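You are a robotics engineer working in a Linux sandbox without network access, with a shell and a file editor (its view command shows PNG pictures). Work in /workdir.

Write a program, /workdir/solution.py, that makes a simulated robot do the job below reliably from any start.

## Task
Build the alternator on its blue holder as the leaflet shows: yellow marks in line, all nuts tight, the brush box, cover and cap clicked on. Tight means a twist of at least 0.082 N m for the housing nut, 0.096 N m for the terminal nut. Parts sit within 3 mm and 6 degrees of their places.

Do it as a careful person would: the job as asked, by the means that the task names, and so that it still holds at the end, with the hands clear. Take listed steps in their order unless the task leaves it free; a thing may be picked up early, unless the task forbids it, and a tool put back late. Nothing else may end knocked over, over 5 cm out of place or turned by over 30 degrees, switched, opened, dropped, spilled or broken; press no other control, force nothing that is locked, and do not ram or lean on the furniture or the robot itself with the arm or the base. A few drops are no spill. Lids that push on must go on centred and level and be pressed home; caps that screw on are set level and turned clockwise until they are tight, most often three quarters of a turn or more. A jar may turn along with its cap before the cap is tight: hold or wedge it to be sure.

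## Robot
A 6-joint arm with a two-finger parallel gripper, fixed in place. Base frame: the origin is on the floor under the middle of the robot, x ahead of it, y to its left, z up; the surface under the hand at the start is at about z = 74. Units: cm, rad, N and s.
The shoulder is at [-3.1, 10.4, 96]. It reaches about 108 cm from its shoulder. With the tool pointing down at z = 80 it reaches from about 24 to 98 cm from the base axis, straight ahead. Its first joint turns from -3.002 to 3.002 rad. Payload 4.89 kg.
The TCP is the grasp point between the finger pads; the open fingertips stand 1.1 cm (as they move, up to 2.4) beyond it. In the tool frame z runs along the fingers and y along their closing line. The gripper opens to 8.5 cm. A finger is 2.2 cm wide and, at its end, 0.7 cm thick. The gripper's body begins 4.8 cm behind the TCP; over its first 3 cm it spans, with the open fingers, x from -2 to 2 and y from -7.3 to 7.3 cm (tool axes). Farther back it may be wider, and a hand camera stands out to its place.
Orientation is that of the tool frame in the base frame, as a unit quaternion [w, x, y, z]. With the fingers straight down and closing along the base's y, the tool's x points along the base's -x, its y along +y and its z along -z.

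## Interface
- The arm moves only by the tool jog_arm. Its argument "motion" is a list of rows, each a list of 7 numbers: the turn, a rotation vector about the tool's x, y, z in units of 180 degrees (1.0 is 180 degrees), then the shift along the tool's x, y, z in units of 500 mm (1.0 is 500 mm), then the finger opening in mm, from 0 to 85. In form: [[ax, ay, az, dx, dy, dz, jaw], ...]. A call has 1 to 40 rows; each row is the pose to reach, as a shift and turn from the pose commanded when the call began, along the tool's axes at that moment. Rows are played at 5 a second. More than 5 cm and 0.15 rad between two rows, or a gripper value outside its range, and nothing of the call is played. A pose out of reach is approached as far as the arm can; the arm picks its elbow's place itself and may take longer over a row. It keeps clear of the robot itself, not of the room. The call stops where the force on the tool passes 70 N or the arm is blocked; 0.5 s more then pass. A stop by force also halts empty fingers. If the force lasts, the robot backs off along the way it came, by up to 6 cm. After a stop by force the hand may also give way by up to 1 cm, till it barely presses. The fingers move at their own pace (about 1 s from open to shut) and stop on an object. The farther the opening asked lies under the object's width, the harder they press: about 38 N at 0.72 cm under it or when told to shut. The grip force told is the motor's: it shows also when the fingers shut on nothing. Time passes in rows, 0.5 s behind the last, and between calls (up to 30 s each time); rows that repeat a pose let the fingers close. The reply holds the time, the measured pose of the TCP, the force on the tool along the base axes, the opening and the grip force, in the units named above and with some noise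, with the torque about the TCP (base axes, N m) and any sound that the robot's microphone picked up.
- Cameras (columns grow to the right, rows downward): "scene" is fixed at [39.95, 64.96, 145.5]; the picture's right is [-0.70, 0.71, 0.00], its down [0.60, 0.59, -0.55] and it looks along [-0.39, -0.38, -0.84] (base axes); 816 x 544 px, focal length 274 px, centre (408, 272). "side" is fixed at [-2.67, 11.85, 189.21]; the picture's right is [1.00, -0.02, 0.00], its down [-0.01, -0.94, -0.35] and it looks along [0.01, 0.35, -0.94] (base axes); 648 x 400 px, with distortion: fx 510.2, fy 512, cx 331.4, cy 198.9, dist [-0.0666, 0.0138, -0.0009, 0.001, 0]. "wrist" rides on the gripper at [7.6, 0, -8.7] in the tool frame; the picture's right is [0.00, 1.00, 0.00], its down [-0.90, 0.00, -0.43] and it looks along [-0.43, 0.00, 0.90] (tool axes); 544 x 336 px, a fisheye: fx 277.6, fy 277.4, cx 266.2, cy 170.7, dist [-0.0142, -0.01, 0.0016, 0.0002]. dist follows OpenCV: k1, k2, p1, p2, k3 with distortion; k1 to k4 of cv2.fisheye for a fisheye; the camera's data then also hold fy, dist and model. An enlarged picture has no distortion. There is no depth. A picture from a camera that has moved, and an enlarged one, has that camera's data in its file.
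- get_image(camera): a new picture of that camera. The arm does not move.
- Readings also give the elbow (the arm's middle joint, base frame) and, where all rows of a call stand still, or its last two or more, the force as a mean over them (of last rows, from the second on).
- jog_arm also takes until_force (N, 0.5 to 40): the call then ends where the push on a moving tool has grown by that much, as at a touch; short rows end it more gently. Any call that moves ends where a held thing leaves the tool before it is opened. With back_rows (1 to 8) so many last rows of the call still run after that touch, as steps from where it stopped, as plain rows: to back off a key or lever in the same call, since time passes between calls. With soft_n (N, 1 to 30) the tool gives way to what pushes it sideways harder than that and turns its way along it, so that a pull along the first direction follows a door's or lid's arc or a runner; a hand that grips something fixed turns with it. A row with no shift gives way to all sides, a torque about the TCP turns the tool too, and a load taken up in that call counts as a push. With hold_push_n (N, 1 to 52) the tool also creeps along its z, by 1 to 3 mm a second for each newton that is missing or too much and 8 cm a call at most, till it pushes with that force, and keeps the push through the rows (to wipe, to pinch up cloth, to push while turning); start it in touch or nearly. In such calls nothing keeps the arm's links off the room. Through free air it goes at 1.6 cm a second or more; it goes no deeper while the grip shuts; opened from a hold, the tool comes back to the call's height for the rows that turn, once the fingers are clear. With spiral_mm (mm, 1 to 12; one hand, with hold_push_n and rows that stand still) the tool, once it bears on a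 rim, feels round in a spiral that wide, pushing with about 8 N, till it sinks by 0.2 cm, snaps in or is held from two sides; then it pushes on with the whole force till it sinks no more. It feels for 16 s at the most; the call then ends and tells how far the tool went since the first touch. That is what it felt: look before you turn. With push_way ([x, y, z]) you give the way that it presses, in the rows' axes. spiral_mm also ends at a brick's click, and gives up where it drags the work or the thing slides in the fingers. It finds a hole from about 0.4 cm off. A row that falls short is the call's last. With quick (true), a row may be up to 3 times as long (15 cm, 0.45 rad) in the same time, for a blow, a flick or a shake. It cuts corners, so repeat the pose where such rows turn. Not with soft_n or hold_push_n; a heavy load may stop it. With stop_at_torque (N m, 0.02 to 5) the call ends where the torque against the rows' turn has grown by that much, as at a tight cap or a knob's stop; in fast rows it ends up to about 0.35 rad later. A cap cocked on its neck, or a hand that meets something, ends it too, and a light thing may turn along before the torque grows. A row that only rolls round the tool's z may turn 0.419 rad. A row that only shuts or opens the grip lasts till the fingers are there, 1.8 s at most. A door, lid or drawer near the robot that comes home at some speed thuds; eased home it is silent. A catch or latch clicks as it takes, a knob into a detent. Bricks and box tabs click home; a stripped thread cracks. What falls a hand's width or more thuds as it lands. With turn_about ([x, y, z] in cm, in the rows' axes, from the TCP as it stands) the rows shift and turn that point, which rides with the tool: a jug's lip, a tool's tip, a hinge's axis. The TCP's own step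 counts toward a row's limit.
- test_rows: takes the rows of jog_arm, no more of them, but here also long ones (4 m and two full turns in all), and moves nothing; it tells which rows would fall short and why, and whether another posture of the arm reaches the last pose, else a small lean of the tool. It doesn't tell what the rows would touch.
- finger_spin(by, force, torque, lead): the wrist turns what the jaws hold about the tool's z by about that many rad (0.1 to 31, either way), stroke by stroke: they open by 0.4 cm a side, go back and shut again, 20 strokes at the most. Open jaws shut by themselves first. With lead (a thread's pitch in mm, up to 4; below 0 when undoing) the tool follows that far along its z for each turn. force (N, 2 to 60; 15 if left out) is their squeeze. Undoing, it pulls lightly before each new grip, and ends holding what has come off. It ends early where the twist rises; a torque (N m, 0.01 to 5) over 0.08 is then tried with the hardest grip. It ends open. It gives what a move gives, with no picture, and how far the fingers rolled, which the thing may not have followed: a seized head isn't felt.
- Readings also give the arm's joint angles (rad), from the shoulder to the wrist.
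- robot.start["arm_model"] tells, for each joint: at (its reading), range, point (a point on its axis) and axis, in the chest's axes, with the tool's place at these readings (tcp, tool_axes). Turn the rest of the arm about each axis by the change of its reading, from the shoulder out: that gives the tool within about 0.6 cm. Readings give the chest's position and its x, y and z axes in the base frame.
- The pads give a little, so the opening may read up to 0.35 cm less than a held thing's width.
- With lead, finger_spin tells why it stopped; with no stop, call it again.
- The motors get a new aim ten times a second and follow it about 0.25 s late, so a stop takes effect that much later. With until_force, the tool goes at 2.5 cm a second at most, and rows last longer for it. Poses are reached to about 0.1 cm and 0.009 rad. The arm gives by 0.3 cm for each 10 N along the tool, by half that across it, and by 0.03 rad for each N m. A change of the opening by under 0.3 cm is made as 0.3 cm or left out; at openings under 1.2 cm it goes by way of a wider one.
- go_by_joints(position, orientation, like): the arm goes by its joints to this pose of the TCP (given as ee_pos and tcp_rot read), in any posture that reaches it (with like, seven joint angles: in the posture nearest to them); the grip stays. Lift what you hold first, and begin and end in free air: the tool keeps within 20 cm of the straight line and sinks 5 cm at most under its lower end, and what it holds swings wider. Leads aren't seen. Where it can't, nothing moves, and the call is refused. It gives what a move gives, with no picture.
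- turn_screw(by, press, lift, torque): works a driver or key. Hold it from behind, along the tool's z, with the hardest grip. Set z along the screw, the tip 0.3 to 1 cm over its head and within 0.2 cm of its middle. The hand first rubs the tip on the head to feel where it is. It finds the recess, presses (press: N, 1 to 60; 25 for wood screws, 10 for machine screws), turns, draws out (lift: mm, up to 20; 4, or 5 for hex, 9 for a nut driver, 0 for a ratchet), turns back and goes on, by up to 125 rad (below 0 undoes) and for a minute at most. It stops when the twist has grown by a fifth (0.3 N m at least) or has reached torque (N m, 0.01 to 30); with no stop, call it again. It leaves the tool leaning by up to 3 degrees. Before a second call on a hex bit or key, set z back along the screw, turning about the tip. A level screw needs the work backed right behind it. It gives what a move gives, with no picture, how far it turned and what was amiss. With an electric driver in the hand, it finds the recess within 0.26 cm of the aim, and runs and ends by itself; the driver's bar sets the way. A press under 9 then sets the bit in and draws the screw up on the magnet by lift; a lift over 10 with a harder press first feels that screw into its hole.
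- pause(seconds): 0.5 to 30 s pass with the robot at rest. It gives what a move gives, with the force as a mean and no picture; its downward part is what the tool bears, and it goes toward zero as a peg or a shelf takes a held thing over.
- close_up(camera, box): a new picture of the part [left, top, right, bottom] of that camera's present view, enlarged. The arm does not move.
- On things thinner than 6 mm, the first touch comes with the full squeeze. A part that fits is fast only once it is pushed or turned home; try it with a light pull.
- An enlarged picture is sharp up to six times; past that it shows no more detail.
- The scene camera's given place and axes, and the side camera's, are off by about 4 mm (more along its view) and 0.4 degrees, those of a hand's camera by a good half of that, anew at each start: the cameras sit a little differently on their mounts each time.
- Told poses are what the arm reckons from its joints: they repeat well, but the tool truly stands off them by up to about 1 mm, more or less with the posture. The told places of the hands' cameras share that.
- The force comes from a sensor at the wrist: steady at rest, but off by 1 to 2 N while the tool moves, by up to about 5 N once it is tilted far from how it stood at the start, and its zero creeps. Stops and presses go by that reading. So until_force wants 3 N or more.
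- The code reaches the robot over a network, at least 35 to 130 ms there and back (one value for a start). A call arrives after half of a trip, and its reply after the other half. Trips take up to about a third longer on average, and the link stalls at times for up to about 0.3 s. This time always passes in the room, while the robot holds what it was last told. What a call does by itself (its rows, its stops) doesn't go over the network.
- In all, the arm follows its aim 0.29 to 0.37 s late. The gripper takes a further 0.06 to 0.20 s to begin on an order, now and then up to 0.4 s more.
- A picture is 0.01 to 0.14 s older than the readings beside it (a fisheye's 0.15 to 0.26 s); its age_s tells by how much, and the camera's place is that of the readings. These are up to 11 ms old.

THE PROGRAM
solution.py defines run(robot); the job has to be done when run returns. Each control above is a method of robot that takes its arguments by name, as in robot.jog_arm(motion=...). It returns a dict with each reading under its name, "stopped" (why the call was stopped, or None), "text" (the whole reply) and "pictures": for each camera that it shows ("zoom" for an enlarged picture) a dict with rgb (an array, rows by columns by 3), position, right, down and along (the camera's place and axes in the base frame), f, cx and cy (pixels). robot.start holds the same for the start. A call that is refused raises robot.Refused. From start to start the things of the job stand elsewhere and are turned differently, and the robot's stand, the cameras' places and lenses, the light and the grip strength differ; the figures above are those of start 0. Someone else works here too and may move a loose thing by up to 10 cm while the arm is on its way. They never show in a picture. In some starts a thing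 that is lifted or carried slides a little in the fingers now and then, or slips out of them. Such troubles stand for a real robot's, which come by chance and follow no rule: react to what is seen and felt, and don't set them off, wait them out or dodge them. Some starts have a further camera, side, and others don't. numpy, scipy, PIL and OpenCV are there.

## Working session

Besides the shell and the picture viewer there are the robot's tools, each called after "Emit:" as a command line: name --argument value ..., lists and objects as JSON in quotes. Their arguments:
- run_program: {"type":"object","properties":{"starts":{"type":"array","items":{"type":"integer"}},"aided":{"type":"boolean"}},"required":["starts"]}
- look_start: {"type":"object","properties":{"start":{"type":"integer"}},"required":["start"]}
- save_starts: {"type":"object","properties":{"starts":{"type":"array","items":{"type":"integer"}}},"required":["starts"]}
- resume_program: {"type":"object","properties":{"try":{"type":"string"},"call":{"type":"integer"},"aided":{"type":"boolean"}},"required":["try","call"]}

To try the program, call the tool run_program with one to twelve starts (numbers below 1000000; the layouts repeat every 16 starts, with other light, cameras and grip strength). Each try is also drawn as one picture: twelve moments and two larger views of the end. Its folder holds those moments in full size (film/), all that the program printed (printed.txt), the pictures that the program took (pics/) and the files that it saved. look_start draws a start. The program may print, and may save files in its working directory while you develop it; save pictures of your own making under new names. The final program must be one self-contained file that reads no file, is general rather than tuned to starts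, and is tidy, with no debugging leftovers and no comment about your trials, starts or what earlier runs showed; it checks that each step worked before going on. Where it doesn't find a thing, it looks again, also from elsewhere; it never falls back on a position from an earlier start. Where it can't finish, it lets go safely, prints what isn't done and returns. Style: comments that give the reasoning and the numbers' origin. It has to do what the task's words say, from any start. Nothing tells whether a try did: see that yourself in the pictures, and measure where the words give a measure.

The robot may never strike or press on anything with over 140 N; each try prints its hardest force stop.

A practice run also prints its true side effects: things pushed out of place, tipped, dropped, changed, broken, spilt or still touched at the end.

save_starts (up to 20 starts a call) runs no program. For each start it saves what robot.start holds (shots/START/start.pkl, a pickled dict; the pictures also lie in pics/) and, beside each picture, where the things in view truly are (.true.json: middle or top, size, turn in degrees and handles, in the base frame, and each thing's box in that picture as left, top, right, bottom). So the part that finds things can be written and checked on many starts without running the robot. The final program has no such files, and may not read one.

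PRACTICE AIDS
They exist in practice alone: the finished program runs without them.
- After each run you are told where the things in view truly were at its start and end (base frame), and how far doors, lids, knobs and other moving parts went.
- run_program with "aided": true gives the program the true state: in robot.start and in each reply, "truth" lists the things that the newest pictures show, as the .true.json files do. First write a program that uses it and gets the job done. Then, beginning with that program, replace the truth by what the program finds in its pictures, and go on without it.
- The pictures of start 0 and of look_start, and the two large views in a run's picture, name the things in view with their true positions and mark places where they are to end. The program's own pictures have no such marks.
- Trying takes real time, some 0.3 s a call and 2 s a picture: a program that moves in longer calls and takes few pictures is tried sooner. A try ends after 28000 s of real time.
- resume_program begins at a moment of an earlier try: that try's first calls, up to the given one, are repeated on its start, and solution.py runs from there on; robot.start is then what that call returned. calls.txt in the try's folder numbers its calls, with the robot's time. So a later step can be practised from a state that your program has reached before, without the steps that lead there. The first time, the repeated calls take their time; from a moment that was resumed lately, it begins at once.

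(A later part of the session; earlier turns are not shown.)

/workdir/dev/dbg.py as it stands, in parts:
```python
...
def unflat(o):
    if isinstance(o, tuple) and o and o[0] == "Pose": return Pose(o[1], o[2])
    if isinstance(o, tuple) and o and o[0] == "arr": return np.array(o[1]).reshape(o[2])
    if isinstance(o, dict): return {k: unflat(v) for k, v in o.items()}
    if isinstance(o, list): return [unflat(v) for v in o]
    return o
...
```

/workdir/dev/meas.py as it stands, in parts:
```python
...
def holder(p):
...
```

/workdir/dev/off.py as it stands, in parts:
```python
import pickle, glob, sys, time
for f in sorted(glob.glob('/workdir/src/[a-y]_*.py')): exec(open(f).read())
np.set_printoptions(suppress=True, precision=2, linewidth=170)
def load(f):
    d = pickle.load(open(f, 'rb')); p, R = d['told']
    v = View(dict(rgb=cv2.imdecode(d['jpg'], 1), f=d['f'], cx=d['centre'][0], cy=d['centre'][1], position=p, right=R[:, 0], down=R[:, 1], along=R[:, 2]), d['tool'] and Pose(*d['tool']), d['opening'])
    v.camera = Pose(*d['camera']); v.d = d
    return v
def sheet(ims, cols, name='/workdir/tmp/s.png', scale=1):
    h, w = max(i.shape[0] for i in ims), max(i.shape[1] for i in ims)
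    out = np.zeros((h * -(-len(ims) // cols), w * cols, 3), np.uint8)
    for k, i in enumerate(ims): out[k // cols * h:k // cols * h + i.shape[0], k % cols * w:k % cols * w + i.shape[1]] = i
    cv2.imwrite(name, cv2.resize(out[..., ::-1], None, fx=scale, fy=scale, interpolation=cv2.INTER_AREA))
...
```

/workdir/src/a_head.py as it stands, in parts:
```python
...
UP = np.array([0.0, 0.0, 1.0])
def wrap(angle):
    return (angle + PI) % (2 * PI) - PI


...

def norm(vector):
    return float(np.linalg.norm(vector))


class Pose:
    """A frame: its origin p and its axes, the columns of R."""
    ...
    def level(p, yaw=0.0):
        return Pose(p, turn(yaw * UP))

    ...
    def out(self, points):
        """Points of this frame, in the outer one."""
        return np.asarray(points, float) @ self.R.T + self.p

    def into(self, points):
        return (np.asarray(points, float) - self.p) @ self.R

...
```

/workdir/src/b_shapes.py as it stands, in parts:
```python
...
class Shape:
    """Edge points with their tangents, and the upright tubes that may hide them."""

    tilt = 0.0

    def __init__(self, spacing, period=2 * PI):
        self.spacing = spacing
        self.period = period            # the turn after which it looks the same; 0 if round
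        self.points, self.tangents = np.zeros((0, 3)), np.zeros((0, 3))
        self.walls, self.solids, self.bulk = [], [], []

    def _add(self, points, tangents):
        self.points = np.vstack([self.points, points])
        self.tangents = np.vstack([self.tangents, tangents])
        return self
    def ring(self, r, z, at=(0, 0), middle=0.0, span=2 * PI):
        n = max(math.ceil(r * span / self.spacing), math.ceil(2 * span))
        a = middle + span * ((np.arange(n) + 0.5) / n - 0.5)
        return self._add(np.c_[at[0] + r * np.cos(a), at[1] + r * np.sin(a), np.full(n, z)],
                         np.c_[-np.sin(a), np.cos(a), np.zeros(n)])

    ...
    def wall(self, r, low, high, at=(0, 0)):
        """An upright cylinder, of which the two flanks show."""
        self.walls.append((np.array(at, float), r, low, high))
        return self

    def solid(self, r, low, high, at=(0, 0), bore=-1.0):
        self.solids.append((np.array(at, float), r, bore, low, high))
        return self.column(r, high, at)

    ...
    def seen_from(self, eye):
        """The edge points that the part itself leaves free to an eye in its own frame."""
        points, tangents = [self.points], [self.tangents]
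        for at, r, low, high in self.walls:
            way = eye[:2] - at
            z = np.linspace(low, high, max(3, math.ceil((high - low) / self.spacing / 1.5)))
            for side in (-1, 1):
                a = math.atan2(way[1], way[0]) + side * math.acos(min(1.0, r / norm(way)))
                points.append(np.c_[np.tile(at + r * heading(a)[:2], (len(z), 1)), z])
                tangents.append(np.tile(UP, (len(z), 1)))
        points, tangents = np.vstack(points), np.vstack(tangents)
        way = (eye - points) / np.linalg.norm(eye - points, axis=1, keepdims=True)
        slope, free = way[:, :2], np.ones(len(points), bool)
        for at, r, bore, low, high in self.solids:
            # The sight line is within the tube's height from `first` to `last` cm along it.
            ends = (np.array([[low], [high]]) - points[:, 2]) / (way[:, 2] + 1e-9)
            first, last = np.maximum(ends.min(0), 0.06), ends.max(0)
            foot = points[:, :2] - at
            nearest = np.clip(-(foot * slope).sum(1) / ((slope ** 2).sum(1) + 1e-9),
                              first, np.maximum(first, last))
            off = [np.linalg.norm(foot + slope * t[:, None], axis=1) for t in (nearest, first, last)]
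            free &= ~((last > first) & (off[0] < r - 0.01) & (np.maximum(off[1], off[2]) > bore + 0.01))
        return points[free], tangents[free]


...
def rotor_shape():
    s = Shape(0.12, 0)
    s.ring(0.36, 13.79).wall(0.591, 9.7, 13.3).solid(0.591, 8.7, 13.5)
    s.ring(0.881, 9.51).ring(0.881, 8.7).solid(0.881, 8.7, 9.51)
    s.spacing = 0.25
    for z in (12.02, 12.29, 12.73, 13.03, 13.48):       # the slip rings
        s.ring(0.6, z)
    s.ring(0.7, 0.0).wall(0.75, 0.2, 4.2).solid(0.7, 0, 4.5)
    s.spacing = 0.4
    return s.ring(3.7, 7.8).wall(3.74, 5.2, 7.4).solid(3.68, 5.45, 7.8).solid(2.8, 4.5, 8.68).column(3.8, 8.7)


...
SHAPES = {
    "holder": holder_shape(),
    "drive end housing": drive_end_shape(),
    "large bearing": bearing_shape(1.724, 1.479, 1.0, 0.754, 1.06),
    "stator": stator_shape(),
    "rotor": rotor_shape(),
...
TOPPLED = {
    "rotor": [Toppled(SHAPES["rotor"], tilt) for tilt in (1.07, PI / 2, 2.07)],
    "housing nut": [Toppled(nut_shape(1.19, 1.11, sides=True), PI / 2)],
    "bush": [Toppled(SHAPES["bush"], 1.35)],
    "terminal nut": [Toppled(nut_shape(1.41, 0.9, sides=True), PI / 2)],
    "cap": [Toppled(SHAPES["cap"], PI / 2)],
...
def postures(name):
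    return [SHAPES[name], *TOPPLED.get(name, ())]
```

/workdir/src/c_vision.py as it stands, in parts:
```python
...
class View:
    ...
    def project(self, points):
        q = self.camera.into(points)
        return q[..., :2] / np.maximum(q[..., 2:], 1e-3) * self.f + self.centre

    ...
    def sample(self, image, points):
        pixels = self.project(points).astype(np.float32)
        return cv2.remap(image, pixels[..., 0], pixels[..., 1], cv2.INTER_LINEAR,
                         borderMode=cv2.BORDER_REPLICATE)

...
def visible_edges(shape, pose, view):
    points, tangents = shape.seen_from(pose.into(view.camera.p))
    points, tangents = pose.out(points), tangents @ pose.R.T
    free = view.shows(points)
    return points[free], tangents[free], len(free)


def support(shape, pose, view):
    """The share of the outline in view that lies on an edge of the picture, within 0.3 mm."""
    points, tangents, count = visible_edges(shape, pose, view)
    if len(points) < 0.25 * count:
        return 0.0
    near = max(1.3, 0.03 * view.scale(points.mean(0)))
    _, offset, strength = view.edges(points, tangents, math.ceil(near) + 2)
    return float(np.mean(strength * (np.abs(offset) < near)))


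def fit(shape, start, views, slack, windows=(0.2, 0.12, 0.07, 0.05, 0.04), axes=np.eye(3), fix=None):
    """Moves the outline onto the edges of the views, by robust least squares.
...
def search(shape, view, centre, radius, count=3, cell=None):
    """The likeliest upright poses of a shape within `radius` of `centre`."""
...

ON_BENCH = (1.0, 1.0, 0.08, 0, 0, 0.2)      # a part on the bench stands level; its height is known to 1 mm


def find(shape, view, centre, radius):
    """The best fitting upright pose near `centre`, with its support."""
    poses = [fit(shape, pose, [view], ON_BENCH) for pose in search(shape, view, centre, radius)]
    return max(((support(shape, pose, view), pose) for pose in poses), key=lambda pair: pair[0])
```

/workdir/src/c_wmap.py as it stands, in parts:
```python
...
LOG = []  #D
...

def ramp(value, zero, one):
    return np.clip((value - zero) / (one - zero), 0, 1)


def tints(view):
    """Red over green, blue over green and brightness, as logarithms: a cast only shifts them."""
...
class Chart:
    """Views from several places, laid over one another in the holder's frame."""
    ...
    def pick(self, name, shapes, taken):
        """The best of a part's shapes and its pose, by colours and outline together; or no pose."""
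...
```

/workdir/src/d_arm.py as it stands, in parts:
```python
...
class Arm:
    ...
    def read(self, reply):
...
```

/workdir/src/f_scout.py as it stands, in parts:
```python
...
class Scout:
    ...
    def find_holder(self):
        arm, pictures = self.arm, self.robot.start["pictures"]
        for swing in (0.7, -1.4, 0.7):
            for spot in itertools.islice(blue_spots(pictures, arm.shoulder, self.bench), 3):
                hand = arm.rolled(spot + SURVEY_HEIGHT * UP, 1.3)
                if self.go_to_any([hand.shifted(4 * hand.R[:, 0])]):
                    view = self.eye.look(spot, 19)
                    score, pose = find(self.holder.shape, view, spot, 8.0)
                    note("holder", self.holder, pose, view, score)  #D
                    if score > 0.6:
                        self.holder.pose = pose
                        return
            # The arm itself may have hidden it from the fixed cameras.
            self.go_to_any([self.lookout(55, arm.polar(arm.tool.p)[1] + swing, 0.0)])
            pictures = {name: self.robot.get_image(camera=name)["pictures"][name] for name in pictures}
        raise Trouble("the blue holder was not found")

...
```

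```bash
cd /workdir; cat > dev/ed.py <<'EOF'
def sub(p, old, new, n=1):
    s=open(p).read(); assert s.count(old)>=1, (p, old); assert n is None or s.count(old)==n, (p, old, s.count(old)); open(p,'w').write(s.replace(old,new))
def cut(p, start, end, new):
    s=open(p).read(); a=s.index(start); b=s.index(end,a) if end else len(s); open(p,'w').write(s[:a]+new+s[b:])
A,B,V,W,D,E,F,G,H=['/workdir/src/'+n+'.py' for n in 'a_head b_shapes c_vision c_wmap d_arm e_part f_scout g_hand h_job'.split()]
EOF
python3 - <<'EOF'
exec(open('/workdir/dev/ed.py').read())
sub(W,'''def ramp(value, zero, one):
    return np.clip((value - zero) / (one - zero), 0, 1)


''','')
sub(A,'''def norm(vector):''','''def ramp(value, zero, one):
    return np.clip((value - zero) / (one - zero), 0, 1)


def norm(vector):''')
sub(V,'''    return float(np.mean(strength * (np.abs(offset) < near)))

''','''    share = float(np.mean(strength * (np.abs(offset) < near)))
    if shape in TOPPLED["rotor"]:
        # By their edges its two ends are much alike, but only one has rings redder than the shaft.
        own = pose @ shape.rest
        near_side = own.into(view.camera.p) * [1, 1, 0]
        spots = own.out([[0.6 * near_side / norm(near_side) + z * UP for z in (10.8, 12.5, 13.25)]])
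        red, _, blue = np.log(view.sample(view.rgb, spots)[0] + 6.0).T
        share *= 0.5 + 0.5 * ramp(max((red - blue)[1:]) - (red - blue)[0], 0.4, 0.7)
    return share

''')
cut(V,'def find(shape, view, centre, radius):',None,'''def find(shape, views, centre, radius):
    """The best fitting level pose near `centre`, with its support."""
    poses = [fit(shape, pose, views, ON_BENCH, (0.3, 0.2, 0.12, 0.07, 0.05, 0.04)[not shape.tilt:])
             for view in views for pose in search(shape, view, centre, radius)]
    return max(((np.mean([support(shape, pose, view) for view in views]), pose) for pose in poses),
               key=lambda pair: pair[0])


''')
sub(F,"find(self.holder.shape, view, spot, 8.0)","find(self.holder.shape, [view], spot, 8.0)")
EOF
cat > tmp/u2.py <<'EOF'
exec(open('/workdir/dev/off.py').read())
def say(*a): print(*a)
views=[load(f) for f in sorted(glob.glob('/workdir/runs/027_start1/v*lying.pk'))]
for vs in [[v] for v in views]+[views[:2],views[2:4],views[4:]]:
    t=time.time()
    print([(round(float(sc),2),p.p[:2].round(2).tolist(),round(p.yaw,2)) for sc,p in (find(s,vs,np.array([15.3,49.0,74.05]),1.5) for s in postures('rotor'))], round(time.time()-t,1))
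s=TOPPLED['rotor'][0]; p=Pose.level([14.88,49.37,74.0],-2.35); print([round(float(support(s,p,v)),2) for v in views])
for run,tag,last in (('025_start1','0200_stator',(10.1,44.5)),('025_start0','0141_stator',(-31,52.9))):
    exec(open('/workdir/dev/dbg.py').read())
    st_=unflat(eval(open(f'/workdir/runs/{run}/state_{tag}.txt').read()))
    H=st_['holder']['pose']; wood=st_['w']['wood']
    fs=sorted(glob.glob(f'/workdir/runs/{run}/s0*.pk')); groups=sorted({f.split('/')[-1][:5] for f in fs})
    steps=np.arange(-12.,12.1,3); spots=np.array([*last,74.05])+[(x,y,0) for x in steps for y in steps if math.hypot(x,y)<13.5]
    for g in groups[-4:-2]:
        vs=[load(f) for f in fs if g in f]; t=time.time(); LOG.clear()
        ch=Chart(vs,H,spots,wood); s,p=ch.pick('rotor',postures('rotor'),np.zeros((0,3)))
        print(g,s.tilt,p and (p.p,p.yaw),round(time.time()-t,1), [(round(l[1],2),round(l[2],2),round(float(l[3]),2)) for l in LOG if l[3]>.4])
for run in ('025_start0','025_start1','025_start2','025_start3'):
  for f in sorted(glob.glob(f'/workdir/runs/{run}/v*look_rotor.pk')):
    v=load(f); p=Pose(*v.d['pose']); sc,q=find(SHAPES['rotor'],[v],p.p+[.4,.3,0],1.5)
    print(f[14:], round(sc,2), q.p-p.p, [round(float(find(s,[v],p.p,1.5)[0]),2) for s in TOPPLED['rotor']])
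EOF
python3 tmp/u2.py
```

```text
[(0.25, [15.01, 49.51], -0.0), (0.64, [14.87, 49.4], -2.34), (0.14, [14.05, 48.51], 0.81), (0.23, [14.93, 49.38], 0.77)] 1.1
[(0.14, [14.54, 49.07], 0.0), (0.72, [14.88, 49.33], -2.35), (0.11, [16.71, 47.83], 2.58), (0.3, [14.9, 49.38], 0.82)] 1.1
[(0.35, [14.14, 48.53], 0.03), (0.68, [14.89, 49.36], -2.35), (0.08, [14.01, 50.54], -0.29), (0.28, [14.86, 48.88], -2.52)] 1.1
[(0.22, [15.3, 47.41], -0.0), (0.53, [14.86, 49.32], -2.35), (0.34, [15.06, 49.36], -2.64), (0.25, [14.94, 49.38], 0.75)] 1.1
[(0.21, [16.12, 50.69], -0.06), (0.11, [16.59, 47.77], 2.31), (0.17, [15.24, 49.31], -2.41), (0.2, [14.94, 49.41], 0.83)] 1.1
[(0.28, [13.92, 48.75], -0.09), (0.58, [14.85, 49.4], -2.33), (0.39, [15.1, 49.61], -2.27), (0.29, [14.91, 48.93], -2.23)] 1.1
[(0.17, [16.47, 49.55], 0.0), (0.68, [14.89, 49.37], -2.35), (0.1, [16.84, 50.23], -2.73), (0.25, [14.93, 49.38], 0.82)] 2.1
[(0.22, [15.31, 47.38], -0.0), (0.63, [14.87, 49.34], -2.35), (0.22, [15.07, 49.37], -2.64), (0.22, [14.94, 49.37], 0.76)] 1.8
[(0.24, [13.92, 48.75], -0.09), (0.63, [14.86, 49.36], -2.34), (0.37, [15.06, 49.59], -2.26), (0.21, [14.94, 49.4], 0.83)] 2.1
[0.61, 0.66, 0.7, 0.5, 0.5, 0.56]
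s0228 2.07 (array([14.931, 49.224, 74.102]), -2.654946230083994) 10.0 [(0.0, 0.21, 0.51), (1.07, 0.77, 0.63), (2.07, 0.77, 0.63)]
s0232 1.07 (array([14.688, 49.525, 74.101]), -2.3277228807328605) 7.4 [(1.07, 0.84, 0.72)]
s0185 1.07 (array([-39.426,  47.933,  74.115]), 0.5428709743354592) 12.1 [(0.0, 0.28, 0.41), (1.07, 0.77, 0.69)]
s0192 1.07 (array([-39.632,  48.288,  74.113]), 0.48772394555893095) 13.0 [(0.0, 0.18, 0.47), (1.07, 0.82, 0.75), (1.57, 0.82, 0.59)]
025_start0/v0144_look_rotor.pk 0.64 [ 0.004 -0.005  0.027] [0.1, 0.08, 0.1]
025_start0/v0164_look_rotor.pk 0.61 [ 0.007 -0.001  0.034] [0.11, 0.07, 0.11]
025_start0/v0175_look_rotor.pk 0.08 [-0.103  0.124 -0.002] [0.1, 0.2, 0.34]
025_start1/v0040_look_rotor.pk 0.68 [0.009 0.005 0.038] [0.11, 0.15, 0.13]
025_start1/v0205_look_rotor.pk 0.62 [-0.006 -0.006  0.026] [0.12, 0.1, 0.12]
025_start1/v0219_look_rotor.pk 0.25 [1.022 1.374 0.005] [0.14, 0.06, 0.07]
025_start2/v0150_look_rotor.pk 0.73 [-0.01  -0.002  0.026] [0.14, 0.12, 0.11]
025_start3/v0156_look_rotor.pk 0.47 [-0.002 -0.006  0.038] [0.12, 0.12, 0.11]
```

```bash
cd /workdir; cat > tmp/u3.py <<'EOF'
exec(open('/workdir/dev/off.py').read())
def over(s,p,v):
    im=v.rgb.copy()
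    for u in v.project(visible_edges(s,p,v)[0]): cv2.circle(im,(int(u[0]*8),int(u[1]*8)),6,(0,255,0),-1,cv2.LINE_AA,3)
    return im
views=[load(f) for f in sorted(glob.glob('/workdir/runs/027_start1/v*lying.pk'))]
s=TOPPLED['rotor'][0]
print([(p.p[:2].round(1).tolist(),round(wrap(p.yaw),2)) for p in search(s,views[4],np.array([15.3,49.0,74.05]),1.5,8)])
ims=[over(s,Pose.level([14.88,49.37,74.0],-2.35),views[4])]
s=SHAPES['rotor']
for f in ('025_start3/v0156_look','025_start3/v0160_grip','025_start0/v0164_look'):
    v=load(f'/workdir/runs/{f}_rotor.pk'); p=Pose(*v.d['pose']); q=fit(s,p,[v],(.3,.3,.3,.02,.02,0)); print(q.p-p.p,q.tilt,support(s,q,v)); ims.append(over(s,p,v))
sheet([cv2.resize(i,None,fx=1.6,fy=1.6) for i in ims],2)
EOF
python3 tmp/u3.py; grep -n rotor runs/025_start3/printed.txt | cut -c1-200
```

```text
[([15.8, 49.3], 0.68), ([16.5, 47.9], 2.32), ([16.4, 47.5], 2.13), ([16.1, 49.0], 0.87), ([15.5, 48.7], 0.68), ([16.8, 50.2], -2.71), ([15.1, 49.5], 0.43), ([14.8, 47.5], 0.58)]
[ 0.01 -0.04  0.39] 0.0003635419651354997 0.577851414680481
[-0.02 -0.05  0.22] 0.0010684163942196888 0.623723566532135
[-0.01  0.01  0.1 ] 0.002490483799989168 0.636234700679779
40:[156 251s] look rotor [69.299 11.861 74.077] -0.12 tilt 0.000 sup 0.51 
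41:[159 259s] gripped rotor 1.2 [-0.34  0.03  0.36] [-0.009 -0.011  0.023] lean 0.0
42:[160 259s] grip rotor [69.337 11.885 74.099] 1.451 tilt 0.001 sup 0.29 d=[-0.028 -0.035 -0.022] r=[ 0.001  0.    -0.   ]
43:[164 265s] hand rotor [61.786 -2.537 85.068] 1.573 tilt 0.003 sup 0.37 d=[0. 0. 0.] r=[0. 0. 0.]
45:[174 284s] CONFIRM rotor [0.096 0.02  1.102] off [ 0.02  -0.096  0.052] tilt 0.001 yaw -0.002 sup [0.673 0.652 0.518 0.496]
46:Done: rotor.
```

View /workdir/tmp/s.png

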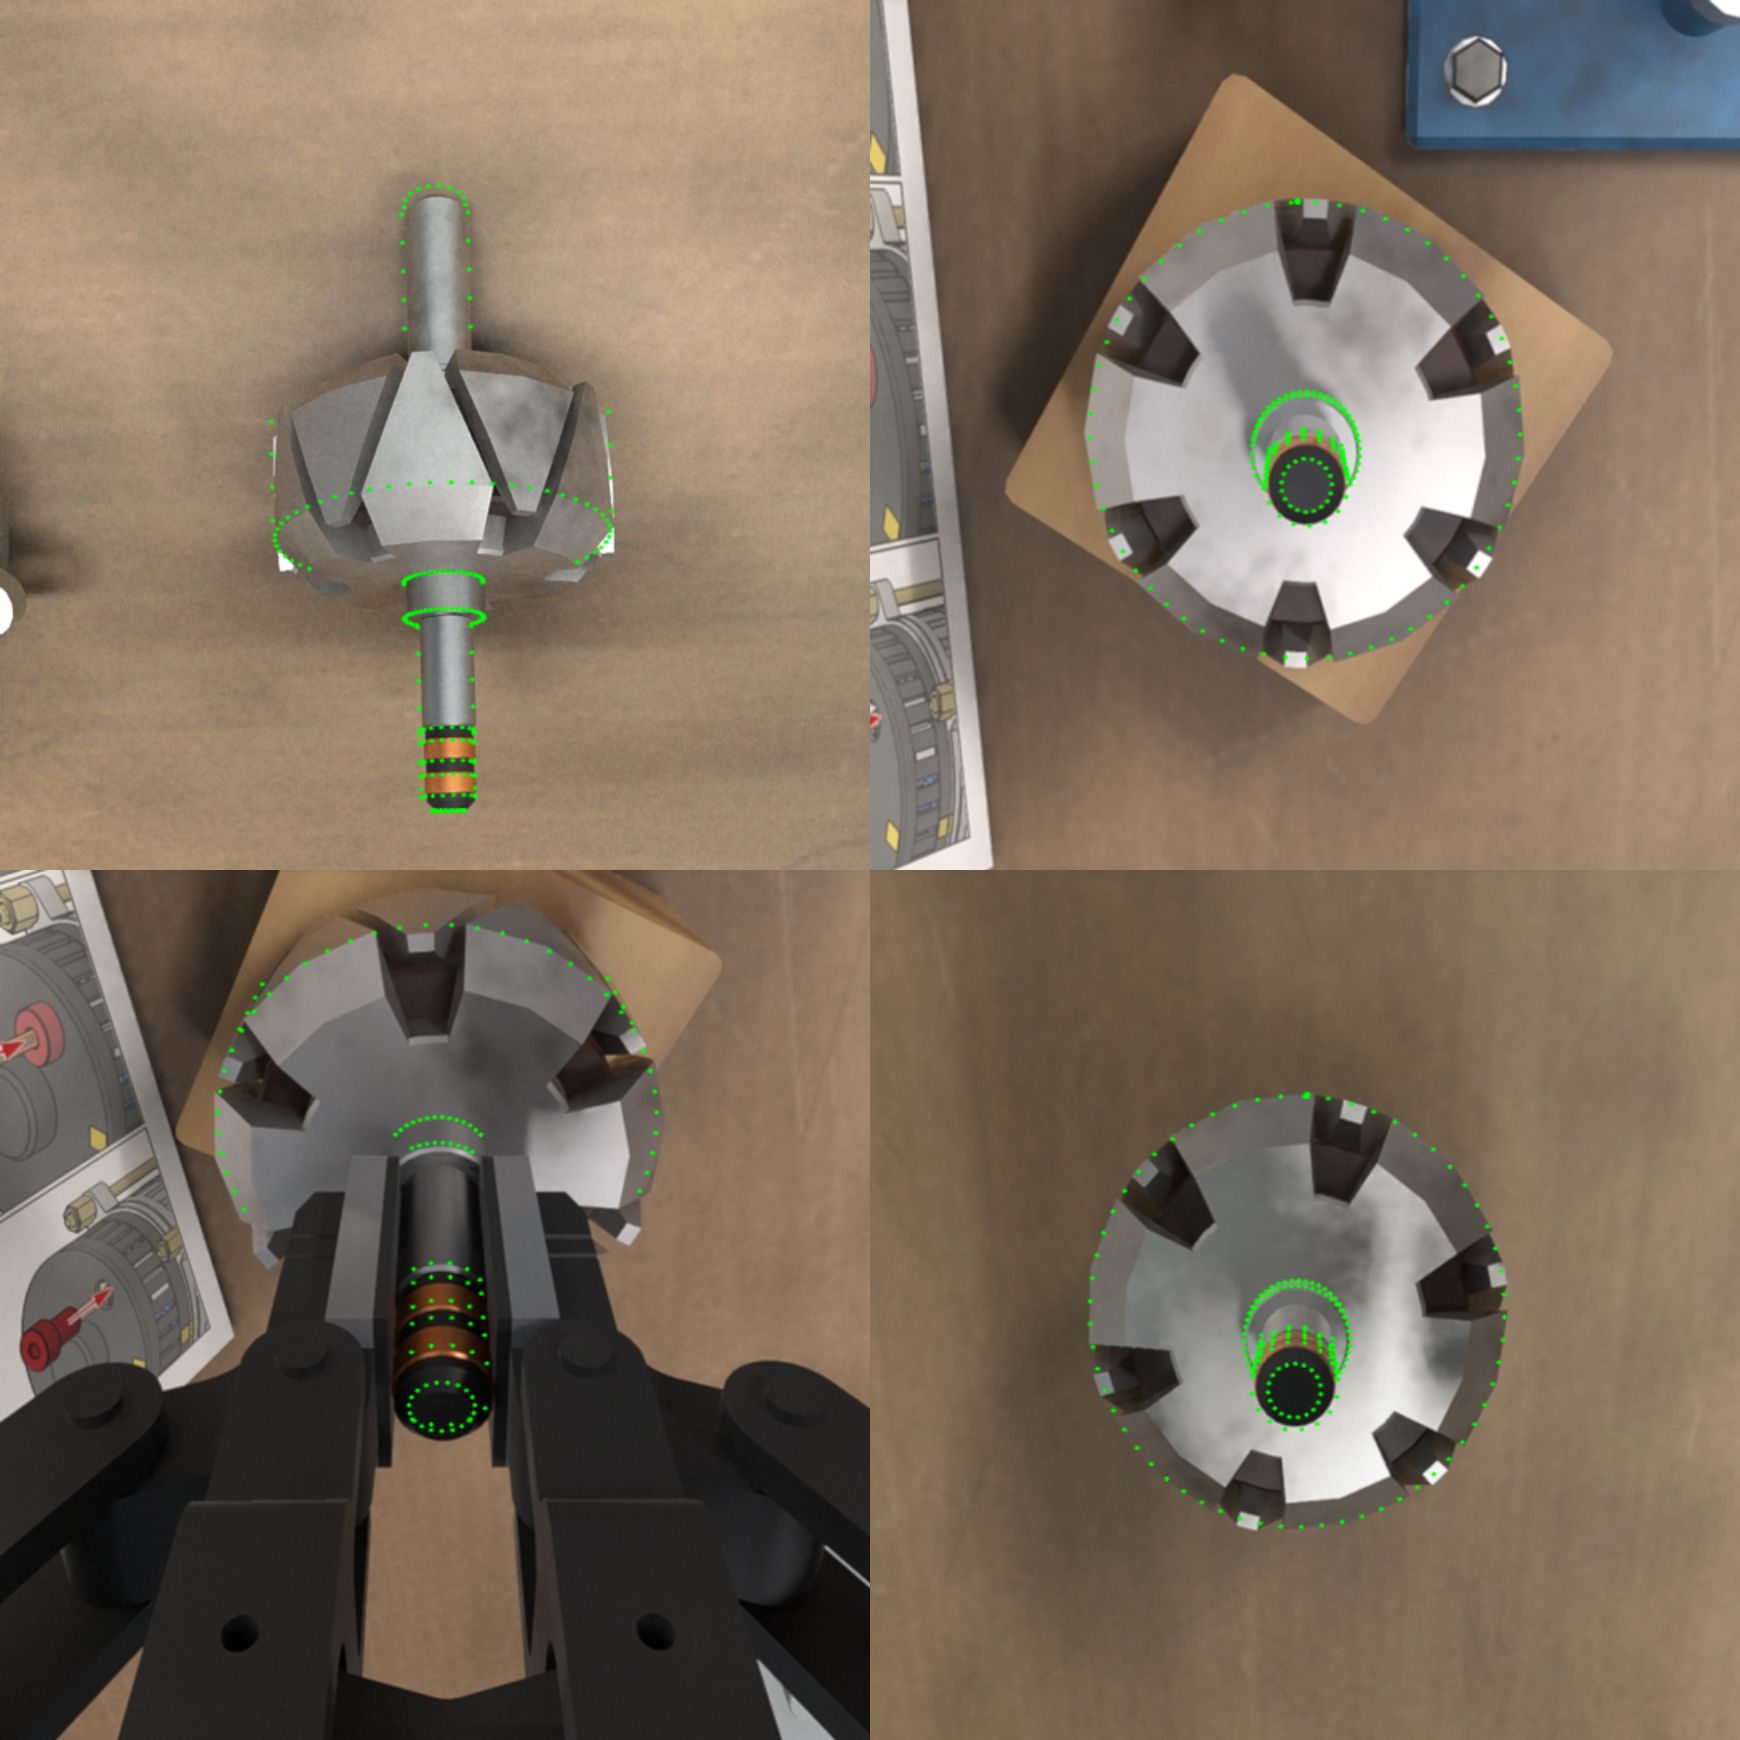

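```bash
cd /workdir; python3 - <<'EOF'
exec(open('/workdir/dev/ed.py').read())
sub(B,'''    tilt = 0.0

''','''    tilt = 0.0
    on_bench = (1.0, 1.0, 0.08, 0, 0, 0.2)      # how far a first guess may be off: it is level, its height known

''')
sub(B,'''        self.walls.append((np.array(at, float), r, low, high))''','''        heights = np.linspace(low, high, max(3, math.ceil((high - low) / self.spacing / 1.5)))
        self.walls.append((np.array(at, float), r, heights))''')
sub(B,'''        for at, r, low, high in self.walls:
            way = eye[:2] - at
            z = np.linspace(low, high, max(3, math.ceil((high - low) / self.spacing / 1.5)))
''','''        for at, r, z in self.walls:
            way = eye[:2] - at
''')
sub(B,'''    s = Shape(0.12, 0)
    s.ring(0.36, 13.79)''','''    s = Shape(0.14, 0)
    s.on_bench = (1.0, 1.0, 0.4, 0, 0, 0)       # in the wooden block's hole it stands 0.3 cm higher
    s.ring(0.36, 13.79)''')
sub(B,'''    s.spacing = 0.25
    for z in (12.02, 12.29, 12.73, 13.03, 13.48):       # the slip rings
        s.ring(0.6, z)
    s.ring(0.7, 0.0).wall(0.75, 0.2, 4.2).solid(0.7, 0, 4.5)
''','''    s.ring(0.6, 0.0).wall(0.745, 0.3, 4.2).solid(0.7, 0.1, 4.5)
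    s.spacing = 0.25
    for z in (12.02, 12.29, 12.73, 13.03, 13.48):       # the slip rings
        s.ring(0.6, z)
''')
sub(V,'''ON_BENCH = (1.0, 1.0, 0.08, 0, 0, 0.2)      # a part on the bench stands level; its height is known to 1 mm


''','')
sub(V,'ON_BENCH','shape.on_bench'); sub(W,'ON_BENCH','shape.on_bench',2)
EOF
python3 tmp/u2.py
```

```text
[(0.28, [15.58, 48.55], -0.0), (0.66, [14.89, 49.38], -2.34), (0.14, [14.83, 49.27], 0.81), (0.23, [14.94, 49.42], 0.76)] 1.1
[(0.14, [14.53, 49.05], -0.0), (0.72, [14.87, 49.33], -2.35), (0.3, [15.6, 50.35], -2.33), (0.24, [14.89, 49.38], 0.8)] 1.1
[(0.38, [14.14, 48.54], 0.0), (0.67, [14.89, 49.35], -2.35), (0.31, [15.33, 49.41], -2.46), (0.27, [14.85, 48.87], -2.52)] 1.1
[(0.22, [15.35, 47.31], 0.0), (0.57, [14.87, 49.32], -2.35), (0.38, [15.05, 49.36], -2.64), (0.26, [14.94, 49.4], 0.75)] 1.1
[(0.24, [15.46, 50.69], -0.0), (0.56, [14.88, 49.42], -2.33), (0.34, [14.08, 48.82], -2.31), (0.21, [15.15, 49.21], 0.77)] 1.1
[(0.35, [13.91, 48.75], -0.0), (0.59, [14.85, 49.4], -2.33), (0.35, [15.11, 49.6], -2.28), (0.32, [14.94, 48.92], -2.24)] 1.1
[(0.19, [15.61, 48.56], 0.0), (0.7, [14.89, 49.37], -2.35), (0.18, [15.56, 50.38], -2.32), (0.24, [14.93, 49.42], 0.76)] 2.5
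[(0.22, [15.31, 47.38], -0.0), (0.63, [14.87, 49.34], -2.35), (0.24, [15.06, 49.38], -2.64), (0.22, [14.95, 49.38], 0.75)] 2.5
[(0.27, [13.92, 48.74], -0.0), (0.61, [14.86, 49.36], -2.34), (0.32, [15.09, 49.57], -2.27), (0.2, [14.93, 48.97], -2.23)] 2.4
[0.65, 0.66, 0.65, 0.52, 0.48, 0.54]
s0228 2.07 (array([14.92, 49.23, 74.1 ]), -2.661108881779128) 11.3 [(0.0, 0.21, 0.54), (1.07, 0.77, 0.63), (1.57, 0.77, 0.63), (2.07, 0.77, 0.67)]
s0232 1.07 (array([14.675, 49.535, 74.099]), -2.3238563255071862) 8.3 [(1.07, 0.84, 0.73)]
s0185 1.07 (array([-39.423,  47.899,  74.117]), 0.5499799588973229) 13.8 [(0.0, 0.28, 0.45), (1.07, 0.77, 0.72), (1.57, 0.77, 0.44)]
s0192 1.07 (array([-39.555,  48.141,  74.112]), 0.522371779637053) 16.1 [(0.0, 0.31, 0.45), (0.0, 0.18, 0.47), (1.07, 0.82, 0.69), (1.57, 0.82, 0.49)]
025_start0/v0144_look_rotor.pk 0.64 [ 0.003 -0.003  0.112] [0.1, 0.07, 0.08]
025_start0/v0164_look_rotor.pk 0.62 [ 0.013 -0.001  0.096] [0.11, 0.05, 0.1]
025_start0/v0175_look_rotor.pk 0.16 [-1.079 -0.99  -0.069] [0.1, 0.22, 0.27]
025_start1/v0040_look_rotor.pk 0.69 [0.017 0.005 0.112] [0.17, 0.12, 0.18]
025_start1/v0205_look_rotor.pk 0.62 [-0.005 -0.013  0.084] [0.11, 0.1, 0.14]
025_start1/v0219_look_rotor.pk 0.24 [1.024 1.38  0.012] [0.1, 0.06, 0.09]
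025_start2/v0150_look_rotor.pk 0.72 [-0.017 -0.006  0.067] [0.12, 0.07, 0.1]
025_start3/v0156_look_rotor.pk 0.58 [ 0.006 -0.038  0.457] [0.15, 0.09, 0.1]
```

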